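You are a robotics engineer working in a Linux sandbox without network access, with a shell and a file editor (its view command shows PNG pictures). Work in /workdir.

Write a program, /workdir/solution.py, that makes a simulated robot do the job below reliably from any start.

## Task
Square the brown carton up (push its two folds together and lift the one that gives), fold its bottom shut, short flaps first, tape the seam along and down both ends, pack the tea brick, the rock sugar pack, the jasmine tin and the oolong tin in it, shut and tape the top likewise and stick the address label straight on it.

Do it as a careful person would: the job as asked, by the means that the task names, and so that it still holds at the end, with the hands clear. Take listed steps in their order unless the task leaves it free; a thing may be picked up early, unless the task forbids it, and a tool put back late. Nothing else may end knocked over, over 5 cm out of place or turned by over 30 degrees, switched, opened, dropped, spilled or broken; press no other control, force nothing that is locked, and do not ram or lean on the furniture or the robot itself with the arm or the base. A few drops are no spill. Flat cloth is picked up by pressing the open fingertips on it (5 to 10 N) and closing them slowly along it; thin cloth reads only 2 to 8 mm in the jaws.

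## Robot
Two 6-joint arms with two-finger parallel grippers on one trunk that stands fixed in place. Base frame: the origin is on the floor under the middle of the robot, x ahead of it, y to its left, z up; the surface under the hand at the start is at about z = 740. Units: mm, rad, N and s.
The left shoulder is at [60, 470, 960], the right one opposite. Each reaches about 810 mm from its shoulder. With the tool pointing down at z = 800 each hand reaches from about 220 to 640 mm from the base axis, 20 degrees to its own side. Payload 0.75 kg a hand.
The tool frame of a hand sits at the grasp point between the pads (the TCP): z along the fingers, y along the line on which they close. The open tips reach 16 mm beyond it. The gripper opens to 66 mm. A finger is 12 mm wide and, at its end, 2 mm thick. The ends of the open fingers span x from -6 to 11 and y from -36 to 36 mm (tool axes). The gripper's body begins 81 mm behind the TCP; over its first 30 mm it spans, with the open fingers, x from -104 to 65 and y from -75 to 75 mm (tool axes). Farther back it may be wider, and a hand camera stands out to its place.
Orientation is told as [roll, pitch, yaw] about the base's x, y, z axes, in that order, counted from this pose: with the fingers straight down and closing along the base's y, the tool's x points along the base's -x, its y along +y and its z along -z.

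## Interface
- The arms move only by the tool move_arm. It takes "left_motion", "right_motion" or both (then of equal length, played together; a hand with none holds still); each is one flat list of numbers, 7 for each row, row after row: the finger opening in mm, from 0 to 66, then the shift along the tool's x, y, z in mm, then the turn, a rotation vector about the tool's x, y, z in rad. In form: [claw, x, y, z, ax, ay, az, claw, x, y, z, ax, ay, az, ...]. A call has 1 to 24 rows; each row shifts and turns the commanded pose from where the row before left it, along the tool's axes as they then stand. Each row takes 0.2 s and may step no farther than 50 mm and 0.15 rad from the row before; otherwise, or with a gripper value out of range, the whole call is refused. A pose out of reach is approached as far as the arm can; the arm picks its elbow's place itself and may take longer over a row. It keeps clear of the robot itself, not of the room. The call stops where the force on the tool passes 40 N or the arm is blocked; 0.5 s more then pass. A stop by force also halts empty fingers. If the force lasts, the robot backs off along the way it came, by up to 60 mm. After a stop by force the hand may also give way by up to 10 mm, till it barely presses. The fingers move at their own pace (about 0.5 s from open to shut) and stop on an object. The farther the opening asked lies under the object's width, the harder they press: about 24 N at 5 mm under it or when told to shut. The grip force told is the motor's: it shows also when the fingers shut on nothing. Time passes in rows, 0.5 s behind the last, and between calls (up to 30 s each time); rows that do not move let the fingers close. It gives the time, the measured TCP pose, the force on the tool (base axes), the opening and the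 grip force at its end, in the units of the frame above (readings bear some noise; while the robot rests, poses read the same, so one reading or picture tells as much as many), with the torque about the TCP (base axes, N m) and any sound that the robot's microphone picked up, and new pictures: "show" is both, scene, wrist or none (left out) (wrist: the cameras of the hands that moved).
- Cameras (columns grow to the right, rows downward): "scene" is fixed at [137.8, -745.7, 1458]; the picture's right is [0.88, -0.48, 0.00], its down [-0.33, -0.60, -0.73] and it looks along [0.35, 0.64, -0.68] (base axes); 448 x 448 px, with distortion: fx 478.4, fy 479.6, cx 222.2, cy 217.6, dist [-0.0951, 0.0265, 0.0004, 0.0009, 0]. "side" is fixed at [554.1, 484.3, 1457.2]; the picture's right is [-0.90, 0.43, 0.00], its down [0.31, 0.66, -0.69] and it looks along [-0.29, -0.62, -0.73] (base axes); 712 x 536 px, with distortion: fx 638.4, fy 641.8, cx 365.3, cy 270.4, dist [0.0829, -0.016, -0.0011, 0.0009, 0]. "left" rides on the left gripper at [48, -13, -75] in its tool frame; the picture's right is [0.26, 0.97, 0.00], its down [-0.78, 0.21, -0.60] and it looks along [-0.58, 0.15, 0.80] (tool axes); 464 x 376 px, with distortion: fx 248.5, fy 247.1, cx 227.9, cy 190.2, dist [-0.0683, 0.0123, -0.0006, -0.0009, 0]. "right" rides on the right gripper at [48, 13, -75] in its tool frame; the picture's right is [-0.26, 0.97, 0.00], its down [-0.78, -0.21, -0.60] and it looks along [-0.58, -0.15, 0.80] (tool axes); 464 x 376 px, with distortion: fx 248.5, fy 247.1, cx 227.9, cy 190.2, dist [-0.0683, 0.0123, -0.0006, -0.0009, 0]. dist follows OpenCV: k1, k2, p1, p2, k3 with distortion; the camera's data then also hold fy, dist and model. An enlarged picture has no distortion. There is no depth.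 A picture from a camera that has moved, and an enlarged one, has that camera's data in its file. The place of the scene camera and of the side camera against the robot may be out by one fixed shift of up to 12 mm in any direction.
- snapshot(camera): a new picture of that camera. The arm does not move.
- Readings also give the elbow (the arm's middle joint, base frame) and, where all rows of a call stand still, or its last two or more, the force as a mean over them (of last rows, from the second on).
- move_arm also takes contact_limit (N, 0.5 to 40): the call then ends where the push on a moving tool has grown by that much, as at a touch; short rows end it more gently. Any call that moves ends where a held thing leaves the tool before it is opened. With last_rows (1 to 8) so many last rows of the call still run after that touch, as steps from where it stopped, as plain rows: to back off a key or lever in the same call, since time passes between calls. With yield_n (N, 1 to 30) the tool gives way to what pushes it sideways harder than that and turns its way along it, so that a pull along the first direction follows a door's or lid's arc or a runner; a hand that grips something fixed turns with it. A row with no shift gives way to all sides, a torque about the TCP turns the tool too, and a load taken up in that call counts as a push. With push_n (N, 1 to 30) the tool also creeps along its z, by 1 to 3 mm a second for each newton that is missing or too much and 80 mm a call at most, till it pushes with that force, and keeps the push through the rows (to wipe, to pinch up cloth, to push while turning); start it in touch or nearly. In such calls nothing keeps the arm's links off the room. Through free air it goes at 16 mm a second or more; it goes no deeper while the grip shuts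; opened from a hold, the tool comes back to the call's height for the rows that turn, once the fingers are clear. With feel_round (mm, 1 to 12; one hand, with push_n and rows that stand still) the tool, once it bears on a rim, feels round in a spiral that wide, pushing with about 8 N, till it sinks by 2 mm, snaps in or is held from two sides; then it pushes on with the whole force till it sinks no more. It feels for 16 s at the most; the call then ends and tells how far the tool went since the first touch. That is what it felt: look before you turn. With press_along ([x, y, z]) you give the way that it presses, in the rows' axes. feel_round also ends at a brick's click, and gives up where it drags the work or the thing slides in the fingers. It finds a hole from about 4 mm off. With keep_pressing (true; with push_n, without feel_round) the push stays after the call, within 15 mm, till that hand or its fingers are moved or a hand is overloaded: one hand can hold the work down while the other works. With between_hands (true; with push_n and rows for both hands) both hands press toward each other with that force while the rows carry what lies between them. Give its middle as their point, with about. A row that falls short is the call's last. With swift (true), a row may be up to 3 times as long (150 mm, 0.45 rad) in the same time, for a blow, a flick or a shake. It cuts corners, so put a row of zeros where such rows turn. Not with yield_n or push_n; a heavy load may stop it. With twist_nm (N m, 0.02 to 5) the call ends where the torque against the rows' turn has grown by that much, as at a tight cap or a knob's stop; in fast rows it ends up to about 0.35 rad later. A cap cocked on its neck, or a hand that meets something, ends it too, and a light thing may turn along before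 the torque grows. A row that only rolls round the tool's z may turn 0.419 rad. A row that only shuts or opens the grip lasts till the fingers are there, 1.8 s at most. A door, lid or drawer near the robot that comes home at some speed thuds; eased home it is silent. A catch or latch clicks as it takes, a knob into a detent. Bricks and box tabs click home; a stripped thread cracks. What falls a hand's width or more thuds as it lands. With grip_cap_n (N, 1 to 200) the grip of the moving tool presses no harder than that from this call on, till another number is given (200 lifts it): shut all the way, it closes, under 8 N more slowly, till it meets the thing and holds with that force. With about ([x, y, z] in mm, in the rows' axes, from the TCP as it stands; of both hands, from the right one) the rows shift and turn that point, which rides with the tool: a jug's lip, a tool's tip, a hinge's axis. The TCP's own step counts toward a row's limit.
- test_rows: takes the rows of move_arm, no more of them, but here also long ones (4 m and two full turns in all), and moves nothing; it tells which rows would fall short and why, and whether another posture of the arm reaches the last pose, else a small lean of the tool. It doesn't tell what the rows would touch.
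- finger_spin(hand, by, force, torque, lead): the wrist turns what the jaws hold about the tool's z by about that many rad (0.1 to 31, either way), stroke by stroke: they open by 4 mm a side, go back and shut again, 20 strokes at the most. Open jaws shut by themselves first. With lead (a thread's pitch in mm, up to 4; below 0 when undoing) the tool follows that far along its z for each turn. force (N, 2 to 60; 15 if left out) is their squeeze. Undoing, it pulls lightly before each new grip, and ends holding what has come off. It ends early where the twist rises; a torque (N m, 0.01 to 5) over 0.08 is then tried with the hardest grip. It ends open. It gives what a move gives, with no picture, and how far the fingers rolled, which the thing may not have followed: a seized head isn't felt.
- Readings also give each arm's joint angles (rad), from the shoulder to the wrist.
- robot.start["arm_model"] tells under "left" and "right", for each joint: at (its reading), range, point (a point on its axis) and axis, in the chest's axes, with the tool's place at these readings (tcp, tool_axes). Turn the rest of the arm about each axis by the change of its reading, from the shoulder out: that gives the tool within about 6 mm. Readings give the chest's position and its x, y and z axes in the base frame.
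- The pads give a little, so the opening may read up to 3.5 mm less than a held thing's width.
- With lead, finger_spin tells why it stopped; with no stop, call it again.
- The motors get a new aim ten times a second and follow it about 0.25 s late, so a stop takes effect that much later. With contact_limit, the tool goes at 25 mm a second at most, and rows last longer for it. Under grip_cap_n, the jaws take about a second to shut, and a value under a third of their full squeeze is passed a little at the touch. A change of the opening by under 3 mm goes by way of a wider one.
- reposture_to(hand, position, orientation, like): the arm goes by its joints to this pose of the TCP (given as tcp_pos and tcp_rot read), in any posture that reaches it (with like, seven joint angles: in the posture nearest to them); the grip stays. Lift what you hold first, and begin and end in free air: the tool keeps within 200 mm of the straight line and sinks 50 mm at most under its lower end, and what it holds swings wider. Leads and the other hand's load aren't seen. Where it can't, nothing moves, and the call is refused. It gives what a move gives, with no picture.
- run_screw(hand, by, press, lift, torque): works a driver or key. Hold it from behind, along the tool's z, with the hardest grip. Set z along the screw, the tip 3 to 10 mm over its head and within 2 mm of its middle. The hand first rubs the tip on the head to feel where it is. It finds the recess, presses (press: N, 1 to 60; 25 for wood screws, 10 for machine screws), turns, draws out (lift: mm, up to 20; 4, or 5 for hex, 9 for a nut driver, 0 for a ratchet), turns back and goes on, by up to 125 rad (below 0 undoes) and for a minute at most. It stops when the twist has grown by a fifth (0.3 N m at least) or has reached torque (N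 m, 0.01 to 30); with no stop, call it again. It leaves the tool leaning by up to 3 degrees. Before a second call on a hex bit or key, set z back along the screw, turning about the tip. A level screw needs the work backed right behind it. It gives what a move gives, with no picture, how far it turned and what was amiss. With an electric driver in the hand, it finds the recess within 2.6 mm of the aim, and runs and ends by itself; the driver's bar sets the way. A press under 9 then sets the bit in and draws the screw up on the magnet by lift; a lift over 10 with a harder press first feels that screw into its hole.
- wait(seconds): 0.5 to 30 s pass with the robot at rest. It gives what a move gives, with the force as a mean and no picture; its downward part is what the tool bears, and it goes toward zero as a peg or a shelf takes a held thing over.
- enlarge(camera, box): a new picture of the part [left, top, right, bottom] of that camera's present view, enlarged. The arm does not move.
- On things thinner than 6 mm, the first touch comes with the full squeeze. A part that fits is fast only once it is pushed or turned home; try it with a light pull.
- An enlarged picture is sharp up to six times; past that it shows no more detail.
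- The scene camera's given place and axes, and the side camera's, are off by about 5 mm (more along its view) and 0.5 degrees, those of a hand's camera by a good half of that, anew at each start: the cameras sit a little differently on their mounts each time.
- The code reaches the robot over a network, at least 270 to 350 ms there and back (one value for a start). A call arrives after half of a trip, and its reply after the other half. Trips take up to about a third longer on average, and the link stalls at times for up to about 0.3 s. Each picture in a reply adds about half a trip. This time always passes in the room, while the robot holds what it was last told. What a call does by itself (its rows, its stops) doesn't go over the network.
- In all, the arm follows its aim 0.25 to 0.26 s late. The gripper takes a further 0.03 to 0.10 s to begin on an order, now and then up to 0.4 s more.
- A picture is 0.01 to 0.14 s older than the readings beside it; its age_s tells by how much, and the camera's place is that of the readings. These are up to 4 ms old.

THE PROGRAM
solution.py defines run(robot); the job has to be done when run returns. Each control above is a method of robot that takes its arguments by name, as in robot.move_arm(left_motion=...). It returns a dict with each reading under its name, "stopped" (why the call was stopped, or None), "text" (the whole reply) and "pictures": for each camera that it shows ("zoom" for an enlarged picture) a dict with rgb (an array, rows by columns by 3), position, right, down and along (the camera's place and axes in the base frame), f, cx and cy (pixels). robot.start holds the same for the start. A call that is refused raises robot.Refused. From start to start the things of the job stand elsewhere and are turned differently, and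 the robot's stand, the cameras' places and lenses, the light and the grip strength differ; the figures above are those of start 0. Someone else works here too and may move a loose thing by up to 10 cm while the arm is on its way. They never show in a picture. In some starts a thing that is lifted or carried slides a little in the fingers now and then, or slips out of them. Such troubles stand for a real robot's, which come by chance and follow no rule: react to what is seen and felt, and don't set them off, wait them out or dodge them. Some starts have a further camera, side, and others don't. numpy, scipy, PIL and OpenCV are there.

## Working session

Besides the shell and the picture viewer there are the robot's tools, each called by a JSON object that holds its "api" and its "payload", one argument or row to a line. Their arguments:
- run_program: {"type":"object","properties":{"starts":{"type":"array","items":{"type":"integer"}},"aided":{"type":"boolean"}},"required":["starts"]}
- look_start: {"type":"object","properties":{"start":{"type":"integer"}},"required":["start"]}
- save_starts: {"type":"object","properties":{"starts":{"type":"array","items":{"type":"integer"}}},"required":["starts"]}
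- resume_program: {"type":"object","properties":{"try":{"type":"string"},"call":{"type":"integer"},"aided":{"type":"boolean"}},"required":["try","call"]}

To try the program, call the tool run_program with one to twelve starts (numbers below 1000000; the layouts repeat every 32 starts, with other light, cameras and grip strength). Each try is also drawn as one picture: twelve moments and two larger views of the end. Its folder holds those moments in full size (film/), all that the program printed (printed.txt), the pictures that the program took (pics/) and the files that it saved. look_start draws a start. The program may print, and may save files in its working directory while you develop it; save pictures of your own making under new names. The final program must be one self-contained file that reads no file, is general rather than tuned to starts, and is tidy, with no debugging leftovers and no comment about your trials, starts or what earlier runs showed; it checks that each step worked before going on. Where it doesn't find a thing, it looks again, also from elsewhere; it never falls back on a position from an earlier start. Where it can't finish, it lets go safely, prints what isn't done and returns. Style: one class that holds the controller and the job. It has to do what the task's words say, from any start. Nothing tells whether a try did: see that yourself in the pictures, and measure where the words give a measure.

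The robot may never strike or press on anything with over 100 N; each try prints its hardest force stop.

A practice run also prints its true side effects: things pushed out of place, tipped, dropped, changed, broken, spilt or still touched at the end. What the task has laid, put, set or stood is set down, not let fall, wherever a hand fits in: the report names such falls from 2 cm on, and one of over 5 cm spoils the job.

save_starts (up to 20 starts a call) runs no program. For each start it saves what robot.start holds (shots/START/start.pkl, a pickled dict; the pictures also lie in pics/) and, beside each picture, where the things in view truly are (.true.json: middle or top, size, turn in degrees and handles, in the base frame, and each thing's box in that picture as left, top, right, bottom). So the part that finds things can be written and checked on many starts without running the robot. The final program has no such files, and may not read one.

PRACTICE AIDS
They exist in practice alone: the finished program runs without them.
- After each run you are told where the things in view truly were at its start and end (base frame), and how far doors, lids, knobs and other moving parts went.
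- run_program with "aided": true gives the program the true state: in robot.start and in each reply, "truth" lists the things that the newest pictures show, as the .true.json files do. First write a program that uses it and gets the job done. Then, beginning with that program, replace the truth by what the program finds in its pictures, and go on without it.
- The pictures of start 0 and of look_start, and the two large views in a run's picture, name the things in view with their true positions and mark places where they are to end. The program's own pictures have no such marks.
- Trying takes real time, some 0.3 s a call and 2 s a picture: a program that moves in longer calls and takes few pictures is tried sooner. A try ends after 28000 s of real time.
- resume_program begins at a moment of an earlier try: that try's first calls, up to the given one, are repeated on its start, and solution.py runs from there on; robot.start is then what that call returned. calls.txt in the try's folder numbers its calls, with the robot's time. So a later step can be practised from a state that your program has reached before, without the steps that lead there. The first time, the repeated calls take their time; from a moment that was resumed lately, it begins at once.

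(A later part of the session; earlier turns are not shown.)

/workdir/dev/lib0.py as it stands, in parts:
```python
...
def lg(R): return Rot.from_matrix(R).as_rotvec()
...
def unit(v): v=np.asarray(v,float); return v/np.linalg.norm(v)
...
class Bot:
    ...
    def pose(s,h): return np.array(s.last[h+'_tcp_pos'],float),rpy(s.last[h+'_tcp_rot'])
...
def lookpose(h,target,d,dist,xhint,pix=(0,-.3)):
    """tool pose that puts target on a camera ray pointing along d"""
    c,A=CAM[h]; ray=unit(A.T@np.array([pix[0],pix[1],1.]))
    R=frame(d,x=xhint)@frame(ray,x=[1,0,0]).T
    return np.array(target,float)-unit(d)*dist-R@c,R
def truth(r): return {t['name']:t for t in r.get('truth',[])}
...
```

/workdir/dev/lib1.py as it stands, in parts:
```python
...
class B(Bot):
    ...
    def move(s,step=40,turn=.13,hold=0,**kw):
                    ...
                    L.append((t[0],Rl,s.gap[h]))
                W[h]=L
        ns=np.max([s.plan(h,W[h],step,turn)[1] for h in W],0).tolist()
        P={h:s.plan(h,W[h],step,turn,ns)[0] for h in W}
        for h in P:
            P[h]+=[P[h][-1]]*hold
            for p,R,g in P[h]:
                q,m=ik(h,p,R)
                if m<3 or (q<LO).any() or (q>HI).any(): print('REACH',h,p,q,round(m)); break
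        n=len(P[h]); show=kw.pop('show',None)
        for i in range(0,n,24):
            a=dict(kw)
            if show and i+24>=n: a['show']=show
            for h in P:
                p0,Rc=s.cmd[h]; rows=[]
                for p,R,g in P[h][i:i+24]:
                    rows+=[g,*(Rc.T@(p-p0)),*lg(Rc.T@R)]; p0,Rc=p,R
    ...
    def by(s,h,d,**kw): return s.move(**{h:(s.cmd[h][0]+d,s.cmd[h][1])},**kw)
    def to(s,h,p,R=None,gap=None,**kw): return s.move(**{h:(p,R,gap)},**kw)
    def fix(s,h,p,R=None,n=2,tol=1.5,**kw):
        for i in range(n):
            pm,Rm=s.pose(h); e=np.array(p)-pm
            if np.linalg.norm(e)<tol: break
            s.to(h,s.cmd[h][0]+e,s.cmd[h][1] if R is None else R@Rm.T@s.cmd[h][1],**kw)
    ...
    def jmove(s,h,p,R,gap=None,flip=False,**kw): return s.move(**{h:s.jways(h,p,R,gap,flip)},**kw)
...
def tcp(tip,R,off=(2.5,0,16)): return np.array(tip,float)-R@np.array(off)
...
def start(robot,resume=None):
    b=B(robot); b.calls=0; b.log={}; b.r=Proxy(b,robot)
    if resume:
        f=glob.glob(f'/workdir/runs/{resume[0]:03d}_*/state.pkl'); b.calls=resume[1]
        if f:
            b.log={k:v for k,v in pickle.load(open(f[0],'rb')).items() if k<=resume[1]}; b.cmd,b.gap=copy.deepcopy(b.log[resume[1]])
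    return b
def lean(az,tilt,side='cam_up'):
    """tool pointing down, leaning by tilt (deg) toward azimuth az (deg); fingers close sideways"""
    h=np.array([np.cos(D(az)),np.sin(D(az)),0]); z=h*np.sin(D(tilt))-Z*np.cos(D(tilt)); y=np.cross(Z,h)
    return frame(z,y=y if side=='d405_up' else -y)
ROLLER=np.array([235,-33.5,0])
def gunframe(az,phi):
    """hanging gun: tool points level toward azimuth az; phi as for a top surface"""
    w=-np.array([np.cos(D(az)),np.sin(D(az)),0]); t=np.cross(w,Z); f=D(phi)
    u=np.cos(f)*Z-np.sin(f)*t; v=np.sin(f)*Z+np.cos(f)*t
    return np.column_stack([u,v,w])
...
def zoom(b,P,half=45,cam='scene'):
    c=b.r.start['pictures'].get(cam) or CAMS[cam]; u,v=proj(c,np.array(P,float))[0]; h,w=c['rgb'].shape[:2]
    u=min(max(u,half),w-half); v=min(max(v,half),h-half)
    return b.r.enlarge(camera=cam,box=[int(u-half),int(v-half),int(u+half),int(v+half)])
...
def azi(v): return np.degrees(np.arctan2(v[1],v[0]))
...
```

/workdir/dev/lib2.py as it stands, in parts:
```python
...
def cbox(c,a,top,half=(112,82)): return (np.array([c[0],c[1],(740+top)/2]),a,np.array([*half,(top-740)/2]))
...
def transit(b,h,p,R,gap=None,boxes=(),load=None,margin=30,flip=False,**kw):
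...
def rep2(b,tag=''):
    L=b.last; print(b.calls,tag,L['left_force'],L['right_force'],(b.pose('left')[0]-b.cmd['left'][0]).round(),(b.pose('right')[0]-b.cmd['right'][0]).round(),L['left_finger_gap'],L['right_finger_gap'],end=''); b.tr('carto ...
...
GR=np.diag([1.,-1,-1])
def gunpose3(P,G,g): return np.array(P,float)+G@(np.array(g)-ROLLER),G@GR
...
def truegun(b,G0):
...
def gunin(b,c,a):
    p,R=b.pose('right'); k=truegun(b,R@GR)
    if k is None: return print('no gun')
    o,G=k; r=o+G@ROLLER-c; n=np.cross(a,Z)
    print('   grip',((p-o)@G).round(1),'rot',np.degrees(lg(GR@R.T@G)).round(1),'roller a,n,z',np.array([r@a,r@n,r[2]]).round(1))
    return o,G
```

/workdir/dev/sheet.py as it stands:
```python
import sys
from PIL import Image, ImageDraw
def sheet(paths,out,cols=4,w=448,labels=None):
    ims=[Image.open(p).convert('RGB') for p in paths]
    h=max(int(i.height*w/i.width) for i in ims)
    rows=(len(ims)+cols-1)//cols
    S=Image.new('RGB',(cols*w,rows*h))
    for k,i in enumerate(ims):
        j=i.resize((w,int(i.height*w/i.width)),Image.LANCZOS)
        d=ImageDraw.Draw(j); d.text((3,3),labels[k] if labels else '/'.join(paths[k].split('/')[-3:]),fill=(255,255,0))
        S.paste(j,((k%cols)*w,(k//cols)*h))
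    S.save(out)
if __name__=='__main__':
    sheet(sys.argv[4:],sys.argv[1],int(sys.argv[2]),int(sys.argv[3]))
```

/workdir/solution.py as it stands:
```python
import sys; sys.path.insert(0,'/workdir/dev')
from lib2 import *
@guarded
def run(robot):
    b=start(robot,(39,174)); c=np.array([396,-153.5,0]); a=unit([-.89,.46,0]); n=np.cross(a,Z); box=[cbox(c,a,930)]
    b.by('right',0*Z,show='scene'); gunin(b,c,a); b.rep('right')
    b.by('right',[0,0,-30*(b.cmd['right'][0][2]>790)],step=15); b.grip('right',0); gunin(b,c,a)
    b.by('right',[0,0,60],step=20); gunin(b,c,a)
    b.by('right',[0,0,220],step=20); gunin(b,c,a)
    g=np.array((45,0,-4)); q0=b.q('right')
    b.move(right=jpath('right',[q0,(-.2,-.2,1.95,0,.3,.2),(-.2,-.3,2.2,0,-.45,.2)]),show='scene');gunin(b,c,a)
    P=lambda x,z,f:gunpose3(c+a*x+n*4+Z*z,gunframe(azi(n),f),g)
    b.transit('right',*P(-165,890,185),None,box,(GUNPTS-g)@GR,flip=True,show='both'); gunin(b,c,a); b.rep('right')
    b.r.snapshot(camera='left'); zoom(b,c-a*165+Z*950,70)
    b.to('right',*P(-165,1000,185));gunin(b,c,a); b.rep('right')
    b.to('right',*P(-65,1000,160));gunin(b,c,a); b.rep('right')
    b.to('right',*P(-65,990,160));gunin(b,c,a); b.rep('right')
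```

View /workdir/tmp/s.png

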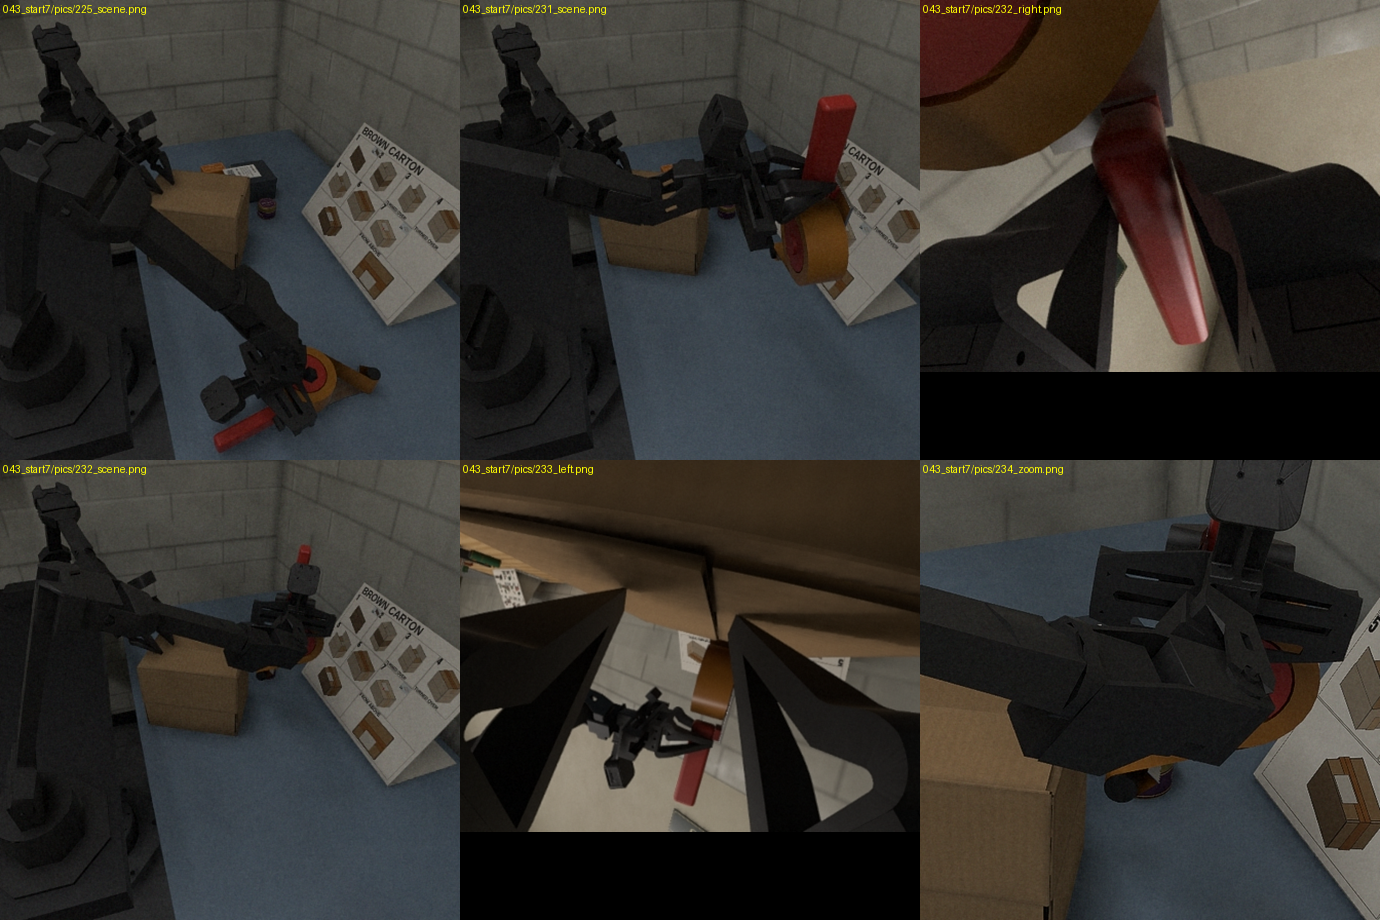

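```bash
cd /workdir; tail -14 runs/043_start7/calls.txt | tr '\n' ';'; cat > dev/e1.py <<'E'
import sys; sys.path.insert(0,'/workdir/dev')
from lib2 import *
import lib1
@guarded
def run(robot):
    b=start(robot,(43,182)); c=np.array([396,-153.5,0]); a=unit([-.89,.46,0]); n=np.cross(a,Z); box=[cbox(c,a,930)]
    g=np.array((47,9,-3))
    P=lambda x,z,f:gunpose3(c+a*x-n*3+Z*z,gunframe(azi(n),f),g)
    def go(x,z,f,**k):
        p,R=P(x,z,f); b.to('right',p,R,step=8,**k); b.rep2((x,z,f)); gunin(b,c,a)
    go(-135,880,185,show='scene'); go(-110,880,185)
    go(-110,915,185); go(-110,950,185); go(-98,955,180); go(-70,935,165); go(-10,930,150); zoom(b,c-a*80+Z*915,80,'side')
    b.by('left',Z*55,step=10); b.by('left',Z*20+a*40+n*160,show='scene'); b.rep2('left off')
    go(40,928,140); go(100,928,130); zoom(b,c+a*80+Z*915,55)
E
sed -i "s/if m<3 or (q<LO).any() or (q>HI).any(): print('REACH',h,p,q,round(m)); break/if ik(h,p,R,True)[0][4]<-.1 and s.last[h+'_joint angles'][5]<0: q=ik(h,p,R,True)[0]\n                if m<3 or (q<LO).any() or (q>HI).any(): print('REACH',h,p,q,round(m)); break/" dev/lib1.py
cp dev/e1.py solution.py
```

```text
174 353.8 s move_arm;175 354.9 s move_arm;176 356.3 s move_arm;177 357.8 s move_arm;178 359.4 s move_arm;179 362.5 s move_arm;180 368.2 s move_arm;181 369.9 s move_arm;182 373.7 s move_arm;183 374.4 s snapshot;184 375.0 s enlarge;185 376.6 s move_arm;186 378.5 s move_arm;187 379.6 s move_arm;
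```

{"api": "resume_program", "payload": {
  "try": "043_start7",
  "call": 182,
  "aided": true
}}

```text
start 7: the program ran to its end; ended at 402 s after 13 calls; force stops 0; side effects: parcel gun is still touched; picture: runs/044_start7/film.png
truly, at the start (base frame, mm): brown carton middle [420.0, -190.0, 742.0], turned -90.0 degrees; tea brick middle [449.0, 41.0, 753.0], turned 155.0 degrees; brown carton inside top [375.0, -190.0, 823.0], turned -90.0 degrees; rock sugar pack middle [527.0, 179.0, 758.0], turned -177.0 degrees; jasmine tin middle [410.0, 151.0, 760.0], turned 84.0 degrees; oolong tin middle [618.0, -65.0, 760.0], turned -180.0 degrees; address label middle [583.0, 60.0, 815.0], turned -90.0 degrees; brown carton front bottom flap middle [329.0, -190.0, 742.0], turned to 0.0 degrees (shut 90.0, open 0.0); brown carton left bottom flap middle [333.0, -160.0, 748.0], turned to 0.0 degrees (shut 90.0, open 0.0); brown carton back bottom flap middle [329.0, -350.0, 751.0], turned to 0.0 degrees (shut 90.0, open 0.0); brown carton left wall middle [420.0, -160.0, 748.0], turned to 2.0 degrees (shut 90.0, open 0.0); brown carton back wall middle [420.0, -350.0, 751.0], turned to 178.0 degrees (shut 90.0, open 0.0); brown carton right bottom flap middle [333.0, -380.0, 745.0], turned to -0.0 degrees (shut 90.0, open 0.0); brown carton right wall middle [420.0, -380.0, 745.0], turned to 2.0 degrees (shut 90.0, open 0.0); brown carton left top flap middle [507.0, -160.0, 748.0], turned to 0.0 degrees (shut 90.0, open 0.0); brown carton front top flap middle [511.0, -190.0, 742.0], turned to 0.0 degrees (shut 90.0, open 0.0)
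truly, at the end (base frame, mm): brown carton middle [358.0, -223.0, 871.0], turned -28.0 degrees; brown carton inside top [395.0, -150.0, 916.0], turned -28.0 degrees; rock sugar pack middle [527.0, 179.0, 758.0], turned -177.0 degrees; jasmine tin middle [410.0, 151.0, 760.0], turned 84.0 degrees; oolong tin middle [618.0, -65.0, 760.0], turned -180.0 degrees; address label middle [583.0, 60.0, 815.0], turned -90.0 degrees; red tape gun middle [243.0, -78.0, 1065.0], turned -25.0 degrees; brown carton left bottom flap middle [334.0, -119.0, 918.0], turned to 89.9 degrees (shut 90.0, open 0.0); brown carton back bottom flap middle [418.0, -115.0, 922.0], turned to 90.2 degrees (shut 90.0, open 0.0); brown carton back wall middle [437.0, -79.0, 871.0], turned to 91.4 degrees (shut 90.0, open 0.0); brown carton left wall middle [298.0, -99.0, 871.0], turned to 88.6 degrees (shut 90.0, open 0.0); brown carton front bottom flap middle [376.0, -187.0, 923.0], turned to 88.8 degrees (shut 90.0, open 0.0); brown carton left top flap middle [299.0, -99.0, 784.0], turned to 0.9 degrees (shut 90.0, open 0.0); brown carton right bottom flap middle [461.0, -183.0, 918.0], turned to 89.9 degrees (shut 90.0, open 0.0); brown carton right wall middle [496.0, -203.0, 871.0], turned to 88.6 degrees (shut 90.0, open 0.0); brown carton front top flap middle [359.0, -221.0, 780.0], turned to 2.4 degrees (shut 90.0, open 0.0)
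truly, parts that move: brown carton front bottom flap turns from 90 (shut) to 0 (open) degrees: 0 at the start, 0 to 88.8 on the way, 88.8 at the end; brown carton left bottom flap turns from 90 (shut) to 0 (open) degrees: 0 at the start, 0 to 90 on the way, 89.9 at the end; brown carton back bottom flap turns from 90 (shut) to 0 (open) degrees: 0 at the start, 0 to 90.3 on the way, 90.2 at the end; brown carton left wall turns from 90 (shut) to 0 (open) degrees: 2 at the start, 2 to 88.7 on the way, 88.6 at the end; brown carton back wall turns from 90 (shut) to 0 (open) degrees: 178 at the start, 91.4 to 178 on the way, 91.4 at the end; brown carton right bottom flap turns from 90 (shut) to 0 (open) degrees: -0 at the start, -0 to 90 on the way, 89.9 at the end; brown carton right wall turns from 90 (shut) to 0 (open) degrees: 2 at the start, 2 to 88.7 on the way, 88.6 at the end; brown carton left top flap turns from 90 (shut) to 0 (open) degrees: 0 at the start, 0 to 0.9 on the way, 0.9 at the end
rip [45.9  9.7 -2.1] rot [-0.4  1.5  0.1] roller a,n,z [-132.6    0.4  861.8]
184 (-110, 880, 185) [0.4, -0.2, 17.7] [9.4, -1.6, -5.7] [ 6. -9. 41.] [ 11. -12. -16.] 44.2 21.8   carton ([357.0, -225.0, 871.0], -28.0, 90) BB=90.3 FB=88.5 FT=4.5 LB=90 LT=0.9 LW=88.6 RB=90 RW=88.6
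   grip [45.7  9.8 -2.4] rot [-0.   1.5  0.5] roller a,n,z [-124.4   -5.   862.8]
185 (-110, 915, 185) [0.3, 0.2, 18.0] [4.1, -1.1, -8.1] [ 6. -9. 41.] [ 11. -11. -23.] 44.2 21.8   carton ([356.0, -225.0, 871.0], -28.0, 90) BB=90.3 FB=88.5 FT=4.5 LB=90 LT=0.9 LW=88.6 RB=90 RW=88.6
   grip [45.8  9.7 -2.5] rot [-2.8  1.4  1.5] roller a,n,z [-126.1   -8.8  890.1]
186 (-110, 950, 185) [0.2, 1.6, 18.1] [2.8, -1.2, -6.1] [ 6. -9. 41.] [  9.  -6. -19.] 44.2 21.8   carton ([357.0, -225.0, 871.0], -28.0, 90) BB=90.3 FB=88.5 FT=4.4 LB=90 LT=0.9 LW=88.6 RB=90 RW=88.6
   grip [44.6 10.1 -2.6] rot [-2.9  1.1  1.4] roller a,n,z [-119.2   -6.   928.9]
187 (-98, 955, 180) [0.4, 0.4, 17.8] [6.4, 0.6, -3.5] [ 6. -9. 41.] [  6.   2. -16.] 44.2 21.8   carton ([357.0, -225.0, 871.0], -28.0, 90) BB=90.3 FB=88.5 FT=4.4 LB=90 LT=0.9 LW=88.6 RB=90 RW=88.6
   grip [44.8  9.7 -2.7] rot [1.6 1.4 0.9] roller a,n,z [-100.3    2.7  937.3]
188 (-70, 935, 165) [-0.2, 0.0, 17.0] [4.9, 0.8, 2.7] [ 6. -9. 41.] [ 5. -1.  1.] 44.2 21.8   carton ([357.0, -225.0, 871.0], -28.0, 90) BB=90.3 FB=88.6 FT=4.3 LB=90 LT=0.9 LW=88.6 RB=90 RW=88.6
   grip [49.   8.8 -2.7] rot [-1.2  1.6  0.6] roller a,n,z [-76.1   2.8 937.6]
189 (-10, 930, 150) [-0.8, 0.1, 18.2] [4.4, 1.8, 0.9] [ 6. -9. 41.] [4. 1. 0.] 44.2 21.8   carton ([357.0, -225.0, 871.0], -28.0, 90) BB=90.3 FB=88.7 FT=4.3 LB=90 LT=0.9 LW=88.6 RB=90 RW=88.6
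   grip [52.4  5.7 -3.2] rot [0.1 2.2 0.5] roller a,n,z [-16.6   6.5 937.3]
192 left off [1.7, -4.6, -1.6] [3.5, 1.1, 1.3] [ 1. -1. -5.] [4. 1. 0.] 44.2 21.8   carton ([357.0, -225.0, 871.0], -28.0, 90) BB=90.3 BW=91.4 FB=88.8 LB=90 LT=0.9 LW=88.6 RB=90 RW=88.6
193 (40, 928, 140) [1.7, -3.4, -1.2] [0.4, 2.3, 0.2] [-0. -0. -6.] [ 3.  2. -2.] 44.2 21.8   carton ([357.0, -224.0, 871.0], -28.0, 90) BB=90.2 BW=91.4 FB=88.8 FT=3.4 LB=89.9 LT=0.9 LW=88.6 RB=89.9 RW=88.6
   grip [53.6  2.6 -3.5] rot [-0.3  2.3  0.8] roller a,n,z [ 33.3   5.8 937.6]
194 (100, 928, 130) [2.0, -3.7, -2.3] [0.2, -3.4, -0.3] [-0.  0. -6.] [ 2. -2. -5.] 44.2 21.8   carton ([358.0, -223.0, 871.0], -28.0, 90) BB=90.2 BW=91.4 FB=88.8 FT=2.5 LB=89.9 LT=0.9 LW=88.6 RB=89.9 RW=88.6
   grip [52.9 -0.6 -3.6] rot [0.6 2.2 0.6] roller a,n,z [ 92.    1.2 937.2]
```

```bash
cd /workdir; cat >> dev/lib2.py <<'E'
def rep3(b,tag=''):
    L=b.last; T=truth(L); c=T.get('brown carton')
    print(b.calls,tag,'F',L['left_force'],L['right_force'],'lag',(b.pose('left')[0]-b.cmd['left'][0]).round(),(b.pose('right')[0]-b.cmd['right'][0]).round(),'gap',L['left_finger_gap'],L['right_finger_gap'],c and (c['centre'],c['yaw'],c['tilt']),[l for l in L['text'].split('\n') if 'sound' in l or 'heard' in l] or '')
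B.rep3=rep3
E
cat > dev/e1.py <<'E'
import sys; sys.path.insert(0,'/workdir/dev')
from lib2 import *
import lib1
@guarded
def run(robot):
    b=start(robot,(44,195)); c=np.array([397,-151.5,0]); a=unit([-.89,.46,0]); n=np.cross(a,Z); box=[cbox(c,a,930)]
    g=np.array((53,0,-3))
    P=lambda x,z,f:gunpose3(c+a*x+Z*z,gunframe(azi(n),f),g)
    def go(x,z,f,**k):
        p,R=P(x,z,f); b.to('right',p,R,step=8,**k); b.rep3((x,z,f)); gunin(b,c,a)
    go(112,932,128); go(128,925,125); go(122,905,125); go(116,870,125); zoom(b,c+a*110+Z*900,55)
    go(116,865,140);  zoom(b,c+a*110+Z*900,55); go(116,865,155); zoom(b,c+a*110+Z*900,55); go(116,865,165)
    go(150,880,165);  zoom(b,c+a*110+Z*900,55); go(150,980,150,show='scene'); zoom(b,c+Z*900,110,'side')
E
cp dev/e1.py solution.py
```

```text
(no output)
```

{"api": "resume_program", "payload": {
  "try": "044_start7",
  "call": 195,
  "aided": true
}}

```text
start 7: the program ran to its end; ended at 423 s after 14 calls; force stops 0; side effects: parcel gun is still touched; picture: runs/045_start7/film.png
truly, at the start (base frame, mm): brown carton middle [420.0, -190.0, 742.0], turned -90.0 degrees; tea brick middle [449.0, 41.0, 753.0], turned 155.0 degrees; brown carton inside top [375.0, -190.0, 823.0], turned -90.0 degrees; rock sugar pack middle [527.0, 179.0, 758.0], turned -177.0 degrees; jasmine tin middle [410.0, 151.0, 760.0], turned 84.0 degrees; oolong tin middle [618.0, -65.0, 760.0], turned -180.0 degrees; address label middle [583.0, 60.0, 815.0], turned -90.0 degrees; brown carton front bottom flap middle [329.0, -190.0, 742.0], turned to 0.0 degrees (shut 90.0, open 0.0); brown carton left bottom flap middle [333.0, -160.0, 748.0], turned to 0.0 degrees (shut 90.0, open 0.0); brown carton back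 bottom flap middle [329.0, -350.0, 751.0], turned to 0.0 degrees (shut 90.0, open 0.0); brown carton left wall middle [420.0, -160.0, 748.0], turned to 2.0 degrees (shut 90.0, open 0.0); brown carton back wall middle [420.0, -350.0, 751.0], turned to 178.0 degrees (shut 90.0, open 0.0); brown carton right bottom flap middle [333.0, -380.0, 745.0], turned to -0.0 degrees (shut 90.0, open 0.0); brown carton right wall middle [420.0, -380.0, 745.0], turned to 2.0 degrees (shut 90.0, open 0.0); brown carton left top flap middle [507.0, -160.0, 748.0], turned to 0.0 degrees (shut 90.0, open 0.0); brown carton front top flap middle [511.0, -190.0, 742.0], turned to 0.0 degrees (shut 90.0, open 0.0)
truly, at the end (base frame, mm): brown carton middle [358.0, -222.0, 871.0], turned -28.0 degrees; brown carton inside top [396.0, -150.0, 916.0], turned -28.0 degrees; rock sugar pack middle [527.0, 179.0, 758.0], turned -177.0 degrees; jasmine tin middle [410.0, 151.0, 760.0], turned 84.0 degrees; oolong tin middle [618.0, -65.0, 760.0], turned -180.0 degrees; address label middle [583.0, 60.0, 815.0], turned -90.0 degrees; red tape gun middle [240.0, -72.0, 1103.0], turned -34.0 degrees; brown carton left bottom flap middle [334.0, -119.0, 918.0], turned to 89.7 degrees (shut 90.0, open 0.0); brown carton back bottom flap middle [418.0, -115.0, 922.0], turned to 90.0 degrees (shut 90.0, open 0.0); brown carton back wall middle [437.0, -79.0, 871.0], turned to 91.4 degrees (shut 90.0, open 0.0); brown carton left wall middle [298.0, -99.0, 871.0], turned to 88.6 degrees (shut 90.0, open 0.0); brown carton front bottom flap middle [377.0, -186.0, 923.0], turned to 89.0 degrees (shut 90.0, open 0.0); brown carton left top flap middle [299.0, -99.0, 784.0], turned to 0.9 degrees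 (shut 90.0, open 0.0); brown carton right bottom flap middle [461.0, -183.0, 918.0], turned to 89.7 degrees (shut 90.0, open 0.0); brown carton right wall middle [496.0, -202.0, 871.0], turned to 88.6 degrees (shut 90.0, open 0.0); label feeder middle [616.0, 60.0, 777.0], turned -90.0 degrees
truly, parts that move: brown carton front bottom flap turns from 90 (shut) to 0 (open) degrees: 0 at the start, 0 to 89 on the way, 89 at the end; brown carton left bottom flap turns from 90 (shut) to 0 (open) degrees: 0 at the start, 0 to 90 on the way, 89.7 at the end; brown carton back bottom flap turns from 90 (shut) to 0 (open) degrees: 0 at the start, 0 to 90.3 on the way, 90 at the end; brown carton left wall turns from 90 (shut) to 0 (open) degrees: 2 at the start, 2 to 88.6 on the way, 88.6 at the end; brown carton back wall turns from 90 (shut) to 0 (open) degrees: 178 at the start, 91.4 to 178 on the way, 91.4 at the end; brown carton right bottom flap turns from 90 (shut) to 0 (open) degrees: -0 at the start, -0 to 90 on the way, 89.7 at the end; brown carton right wall turns from 90 (shut) to 0 (open) degrees: 2 at the start, 2 to 88.6 on the way, 88.6 at the end; brown carton left top flap turns from 90 (shut) to 0 (open) degrees: 0 at the start, 0 to 0.9 on the way, 0.9 at the end
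196 (112, 932, 128) F [1.8, -3.1, -0.3] [-0.5, -4.4, 1.5] lag [-0.  0. -6.] [ 3. -1. -1.] gap 44.2 21.8 ([358.0, -223.0, 871.0], -28.0, 90) ['heard: snap, rip']
   grip [53.1 -1.1 -4. ] rot [-0.   2.1  1. ] roller a,n,z [102.1   4.8 937.8]
197 (128, 925, 125) F [2.0, -2.8, -1.0] [1.1, -3.0, 2.6] lag [-0.  1. -6.] [ 2. -0.  2.] gap 44.2 21.8 ([353.0, -220.0, 876.0], -28.0, 90) 
   grip [53.  -2.  -3.8] rot [0.2 0.9 1.5] roller a,n,z [116.7   4.  937.1]
198 (122, 905, 125) F [0.8, -3.3, -2.0] [-0.6, 0.9, 6.3] lag [-0.  1. -6.] [-3.  4. 10.] gap 44.2 22.7 ([358.0, -222.0, 871.0], -28.0, 90) 
   grip [52.1 -2.  -3.6] rot [-0.2 -0.4  5.6] roller a,n,z [106.8   6.  937.1]
199 (116, 870, 125) F [1.2, -1.4, -1.3] [-1.9, 0.9, 7.5] lag [-0.  1. -6.] [-3.  5. 11.] gap 44.2 26.2 ([358.0, -222.0, 871.0], -28.0, 90) ['heard: rip']
   grip [50.3 -3.  -3.5] rot [-0.1 -1.2 17.3] roller a,n,z [ 79.7   4.3 938.3]
201 (116, 865, 140) F [1.0, -2.0, -0.7] [-0.5, 1.6, 8.9] lag [-0.  1. -5.] [-5.  7. 15.] gap 44.2 28.2 ([358.0, -222.0, 871.0], -28.0, 90) ['heard: rip']
   grip [48.9 -1.1 -3.6] rot [-0.8 -1.  21.8] roller a,n,z [ 56.2   8.  937.3]
203 (116, 865, 155) F [0.7, -2.0, -1.9] [-2.4, -0.1, 14.4] lag [ 0.  1. -5.] [-7.  6. 26.] gap 44.2 29.4 ([359.0, -220.0, 871.0], -28.0, 90) 
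   grip [50.3  1.1 -2.9] rot [-1.1 -0.8 23.7] roller a,n,z [ 40.1  14.4 936.7]
205 (116, 865, 165) F [1.0, -1.5, -0.2] [-4.4, 0.0, 18.4] lag [ 0.  1. -5.] [-8.  9. 35.] gap 44.2 32.0 ([361.0, -217.0, 871.0], -28.0, 90) ['heard: rip']
   grip [52.   2.4 -3.2] rot [-1.5 -1.  27. ] roller a,n,z [ 27.2  20.  937.4]
206 (150, 880, 165) F [0.3, -1.8, -1.4] [3.3, -1.2, 12.9] lag [ 0.  1. -5.] [ 3.  1. 23.] gap 44.2 32.0 ([358.0, -221.0, 871.0], -28.0, 90) ['heard: rip']
   grip [51.4  2.1 -3.4] rot [-0.5 -0.7 27.1] roller a,n,z [ 52.1  11.  936.9]
208 (150, 980, 150) F [0.8, -1.9, -1.1] [0.0, 0.6, -7.3] lag [ 0.  1. -5.] [  2.   2. -20.] gap 44.2 22.1 ([358.0, -222.0, 871.0], -28.0, 90) ['heard: rip']
   grip [48.4  1.6 -4.2] rot [ 1.2 -0.9 -2.3] roller a,n,z [155.3  -9.4 953.8]
```

```bash
cd /workdir; python3 dev/sheet.py tmp/s.png 3 460 runs/045_start7/pics/*.png
```

```text
(no output)
```

View /workdir/tmp/s.png

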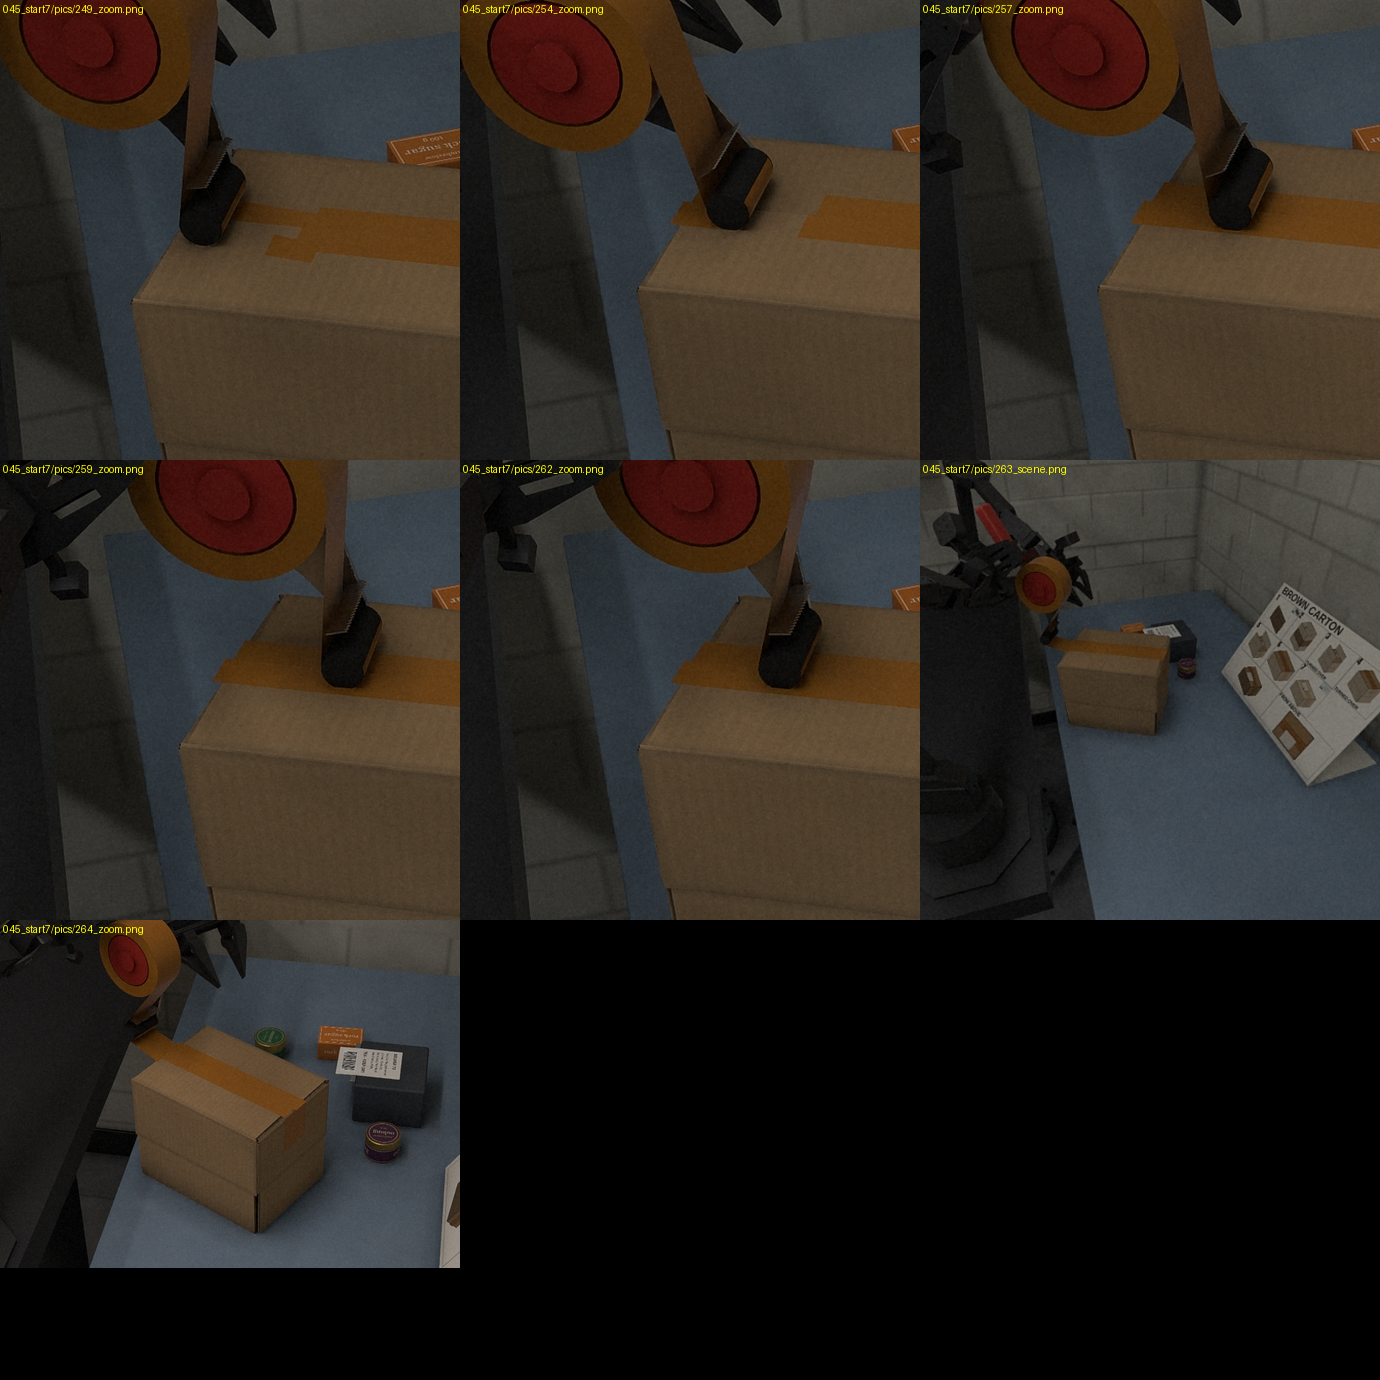

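```bash
cd /workdir; python3 dev/sheet.py tmp/s.png 2 600 runs/044_start7/pics/*zoom.png; ls runs/044_start7 runs/044_start7/film; grep -i "tape" runs/045_start7/printed.txt | head
```

```text
runs/044_start7:
calls.txt
film
film.png
pics
printed.txt
solution.py
state.pkl

runs/044_start7/film:
00_353s.png
01_353s.png
02_374s.png
03_374s.png
04_374s.png
05_376s.png
06_376s.png
07_394s.png
08_394s.png
09_394s.png
10_402s.png
11_402s.png
```

View /workdir/tmp/s.png

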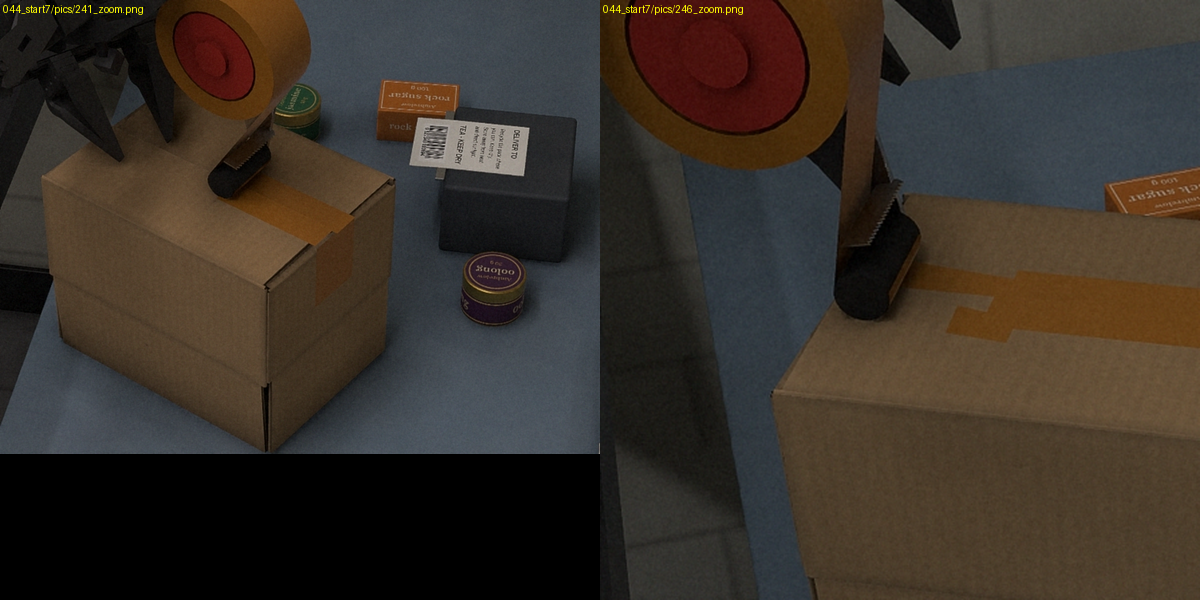

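```bash
cd /workdir; cat >> dev/lib2.py <<'E'
def gun4(b,c,a,tag=''):
    p,R=b.pose('right'); k=truegun(b,R@GR); L=b.last; T=truth(L); C=T.get('brown carton')
    if k is None: return print('no gun')
    o,G=k; r=o+G@ROLLER-c; n=np.cross(a,Z); u=G[:,0]
    print(b.calls,tag,'F',np.array([np.dot(L['right_force'],v) for v in(a,n,Z)]).round(),'rot',np.degrees(lg(GR@R.T@G)).round(),'roller',np.array([r@a,r@n,r[2]]).round(),'phi',round(np.degrees(np.arctan2(-u@a,u[2]))%360),C and C['centre'],*[l for l in L['text'].split('\n') if 'heard' in l])
E
cat > dev/e1.py <<'E'
import sys; sys.path.insert(0,'/workdir/dev')
from lib2 import *
import lib1
@guarded
def run(robot):
    b=start(robot,(44,192)); c=np.array([397,-151.5,0]); a=unit([-.89,.46,0]); n=np.cross(a,Z); box=[cbox(c,a,930)]
    g=np.array((53,0,-3))
    P=lambda x,z,f:gunpose3(c+a*x-n*3+Z*z,gunframe(azi(n),f),g)
    def go(x,z,f,**k):
        p,R=P(x,z,f); b.to('right',p,R,step=8,**k); gun4(b,c,a,(x,z,f))
    go(20,926,150); go(50,926,150); go(80,926,150); zoom(b,c+a*60+Z*915,55); go(105,926,150); zoom(b,c+a*60+Z*915,55)
    go(105,926,140); go(105,926,132); go(105,926,125);  zoom(b,c+a*60+Z*915,55)
    go(120,936,125); go(135,936,125); go(142,925,125); zoom(b,c+a*110+Z*900,55); go(140,905,125); go(132,885,125); go(126,865,125); zoom(b,c+a*110+Z*900,55)
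    go(126,865,140); go(126,865,150); go(126,865,160); zoom(b,c+a*110+Z*900,55); go(160,880,160); zoom(b,c+a*110+Z*900,55)
E
cp dev/e1.py solution.py
```

```text
(no output)
```

{"api": "resume_program", "payload": {
  "try": "044_start7",
  "call": 192,
  "aided": true
}}

```text
start 7: the program ran to its end; ended at 427 s after 24 calls; force stops 0; side effects: parcel gun is still touched; picture: runs/046_start7/film.png
truly, at the start (base frame, mm): brown carton middle [420.0, -190.0, 742.0], turned -90.0 degrees; tea brick middle [449.0, 41.0, 753.0], turned 155.0 degrees; brown carton inside top [375.0, -190.0, 823.0], turned -90.0 degrees; rock sugar pack middle [527.0, 179.0, 758.0], turned -177.0 degrees; jasmine tin middle [410.0, 151.0, 760.0], turned 84.0 degrees; oolong tin middle [618.0, -65.0, 760.0], turned -180.0 degrees; address label middle [583.0, 60.0, 815.0], turned -90.0 degrees; brown carton front bottom flap middle [329.0, -190.0, 742.0], turned to 0.0 degrees (shut 90.0, open 0.0); brown carton left bottom flap middle [333.0, -160.0, 748.0], turned to 0.0 degrees (shut 90.0, open 0.0); brown carton back bottom flap middle [329.0, -350.0, 751.0], turned to 0.0 degrees (shut 90.0, open 0.0); brown carton left wall middle [420.0, -160.0, 748.0], turned to 2.0 degrees (shut 90.0, open 0.0); brown carton back wall middle [420.0, -350.0, 751.0], turned to 178.0 degrees (shut 90.0, open 0.0); brown carton right bottom flap middle [333.0, -380.0, 745.0], turned to -0.0 degrees (shut 90.0, open 0.0); brown carton right wall middle [420.0, -380.0, 745.0], turned to 2.0 degrees (shut 90.0, open 0.0); brown carton left top flap middle [507.0, -160.0, 748.0], turned to 0.0 degrees (shut 90.0, open 0.0); brown carton front top flap middle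 [511.0, -190.0, 742.0], turned to 0.0 degrees (shut 90.0, open 0.0)
truly, at the end (base frame, mm): brown carton middle [388.0, -238.0, 871.0], turned -26.0 degrees; brown carton inside top [423.0, -164.0, 916.0], turned -26.0 degrees; rock sugar pack middle [527.0, 179.0, 758.0], turned -177.0 degrees; jasmine tin middle [410.0, 151.0, 760.0], turned 84.0 degrees; oolong tin middle [618.0, -65.0, 760.0], turned -180.0 degrees; address label middle [583.0, 60.0, 815.0], turned -90.0 degrees; red tape gun middle [251.0, -81.0, 1010.0], turned -32.0 degrees; brown carton left bottom flap middle [361.0, -135.0, 918.0], turned to 89.7 degrees (shut 90.0, open 0.0); brown carton left wall middle [324.0, -116.0, 871.0], turned to 88.6 degrees (shut 90.0, open 0.0); brown carton back wall middle [462.0, -92.0, 871.0], turned to 91.4 degrees (shut 90.0, open 0.0); brown carton back bottom flap middle [445.0, -128.0, 922.0], turned to 90.0 degrees (shut 90.0, open 0.0); brown carton left top flap middle [325.0, -116.0, 784.0], turned to 0.9 degrees (shut 90.0, open 0.0); brown carton front bottom flap middle [406.0, -201.0, 923.0], turned to 88.9 degrees (shut 90.0, open 0.0); brown carton right bottom flap middle [490.0, -195.0, 918.0], turned to 89.7 degrees (shut 90.0, open 0.0); brown carton right wall middle [526.0, -213.0, 871.0], turned to 88.6 degrees (shut 90.0, open 0.0); label feeder middle [616.0, 60.0, 777.0], turned -90.0 degrees
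truly, parts that move: brown carton front bottom flap turns from 90 (shut) to 0 (open) degrees: 0 at the start, 0 to 88.9 on the way, 88.9 at the end; brown carton left bottom flap turns from 90 (shut) to 0 (open) degrees: 0 at the start, 0 to 90 on the way, 89.7 at the end; brown carton back bottom flap turns from 90 (shut) to 0 (open) degrees: 0 at the start, 0 to 90.3 on the way, 90 at the end; brown carton left wall turns from 90 (shut) to 0 (open) degrees: 2 at the start, 2 to 88.6 on the way, 88.6 at the end; brown carton back wall turns from 90 (shut) to 0 (open) degrees: 178 at the start, 91.4 to 178 on the way, 91.4 at the end; brown carton right bottom flap turns from 90 (shut) to 0 (open) degrees: -0 at the start, -0 to 90 on the way, 89.7 at the end; brown carton right wall turns from 90 (shut) to 0 (open) degrees: 2 at the start, 2 to 88.6 on the way, 88.6 at the end; brown carton left top flap turns from 90 (shut) to 0 (open) degrees: 0 at the start, 0 to 0.9 on the way, 0.9 at the end
193 (20, 926, 150) F [-3.  3.  5.] rot [-1.  1.  1.] roller [ 12.   6. 937.] phi 147 [357.0, -224.0, 871.0] heard: rip
194 (50, 926, 150) F [-2.  3.  5.] rot [-1.  0.  2.] roller [ 39.   3. 937.] phi 146 [357.0, -224.0, 871.0] heard: rip
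195 (80, 926, 150) F [-2.  4.  6.] rot [-0.  0.  2.] roller [ 69.   4. 937.] phi 146 [357.0, -224.0, 871.0] heard: rip
197 (105, 926, 150) F [-2.  2.  5.] rot [-0. -0.  2.] roller [ 93.   2. 937.] phi 146 [357.0, -224.0, 871.0] heard: rip
199 (105, 926, 140) F [-2.  0.  3.] rot [-0.  0.  2.] roller [ 94.   2. 937.] phi 137 [357.0, -223.0, 871.0] heard: rip
200 (105, 926, 132) F [-1. -0.  3.] rot [0. 0. 1.] roller [ 98.   2. 936.] phi 130 [357.0, -223.0, 871.0]
201 (105, 926, 125) F [-0.  1.  1.] rot [1. 0. 2.] roller [ 96.  -0. 937.] phi 122 [357.0, -223.0, 871.0]
203 (120, 936, 125) F [-2. -1. -2.] rot [ 0. -0.  2.] roller [109.  -6. 937.] phi 122 [357.0, -223.0, 871.0]
204 (135, 936, 125) F [-3. -4. -3.] rot [0. 1. 0.] roller [129.  -6. 927.] phi 125 [358.0, -222.0, 871.0]
205 (142, 925, 125) F [-2. -4. -4.] rot [1. 0. 0.] roller [135.  -6. 918.] phi 124 [358.0, -222.0, 871.0]
207 (140, 905, 125) F [ 0.  0. -2.] rot [1. 1. 0.] roller [138.  -1. 903.] phi 125 [358.0, -222.0, 871.0]
208 (132, 885, 125) F [ 1.  1. -1.] rot [1. 1. 0.] roller [130.  -1. 883.] phi 125 [358.0, -222.0, 871.0]
209 (126, 865, 125) F [ 1.  0. -1.] rot [1. 1. 0.] roller [125.  -1. 863.] phi 125 [358.0, -222.0, 871.0]
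211 (126, 865, 140) F [ 2.  4. -6.] rot [ 0.  1. -0.] roller [126.  -4. 853.] phi 140 [362.0, -224.0, 871.0]
212 (126, 865, 150) F [ 2.  4. -7.] rot [-0.  1. -0.] roller [129.  -2. 852.] phi 150 [373.0, -230.0, 871.0]
213 (126, 865, 160) F [ 2.  5. -6.] rot [ 0.  1. -0.] roller [132.  -4. 852.] phi 160 [388.0, -237.0, 871.0]
215 (160, 880, 160) F [-0.  0. -8.] rot [-1.  1. -0.] roller [161. -10. 860.] phi 160 [388.0, -238.0, 871.0] heard: snap
```

```bash
cd /workdir; python3 dev/sheet.py tmp/s.png 4 360 runs/046_start7/pics/*.png
```

```text
(no output)
```

View /workdir/tmp/s.png

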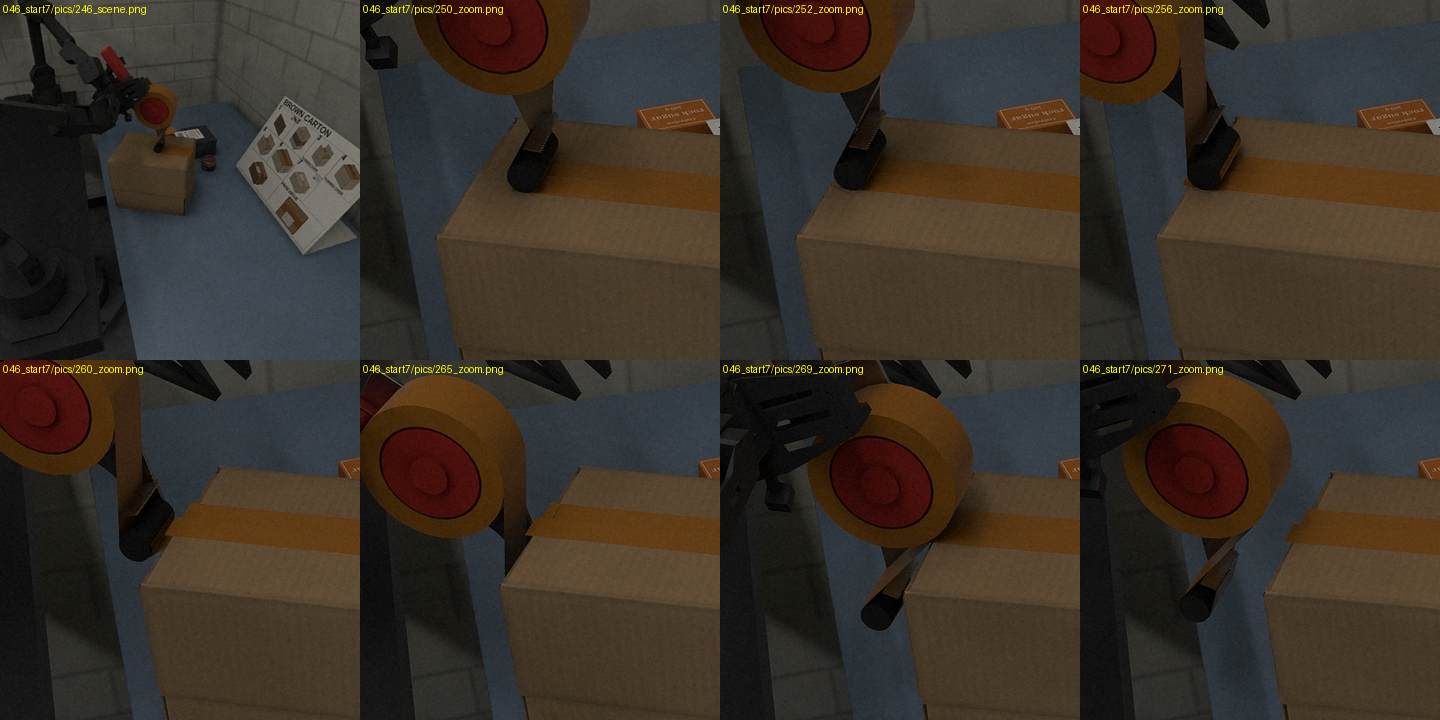

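```bash
cd /workdir
cat > dev/e1.py <<'E'
import sys; sys.path.insert(0,'/workdir/dev')
from lib2 import *
import lib1
@guarded
def run(robot):
    b=start(robot,(46,193)); c=np.array([397,-151.5,0]); a=unit([-.89,.46,0]); n=np.cross(a,Z); box=[cbox(c,a,930)]
    g=np.array((53,0,-3))
    P=lambda x,z,f:gunpose3(c+a*x-n*1+Z*z,gunframe(azi(n),f),g)
    def go(x,z,f,**k):
        p,R=P(x,z,f); b.to('right',p,R,step=8,**k); gun4(b,c,a,(x,z,f))
    go(60,926,145)
    R=lean(-95,55,'d405_up'); p=c+n*60+a*10
    b.jmove('left',tcp(p+Z*960,R),R,0); b.fix('left',tcp(p+Z*950,R),n=1); b.by('left',-Z*62,step=12,show='scene'); b.rep3('press')
    go(105,924,128); go(122,926,122); go(130,920,120); go(126,905,120); go(118,890,120); go(114,875,120); go(114,855,120); zoom(b,c+a*110+Z*900,55)
    go(160,865,125); go(200,900,140); go(200,980,150)
    b.by('left',Z*70,step=15)
    p,R=lookpose('left',c+a*110+Z*900,-a*1+-n*.9-Z*.9,260,-Z); b.transit('left',p,R,66,box,show='both')
E
cp dev/e1.py solution.py
```

```text
(no output)
```

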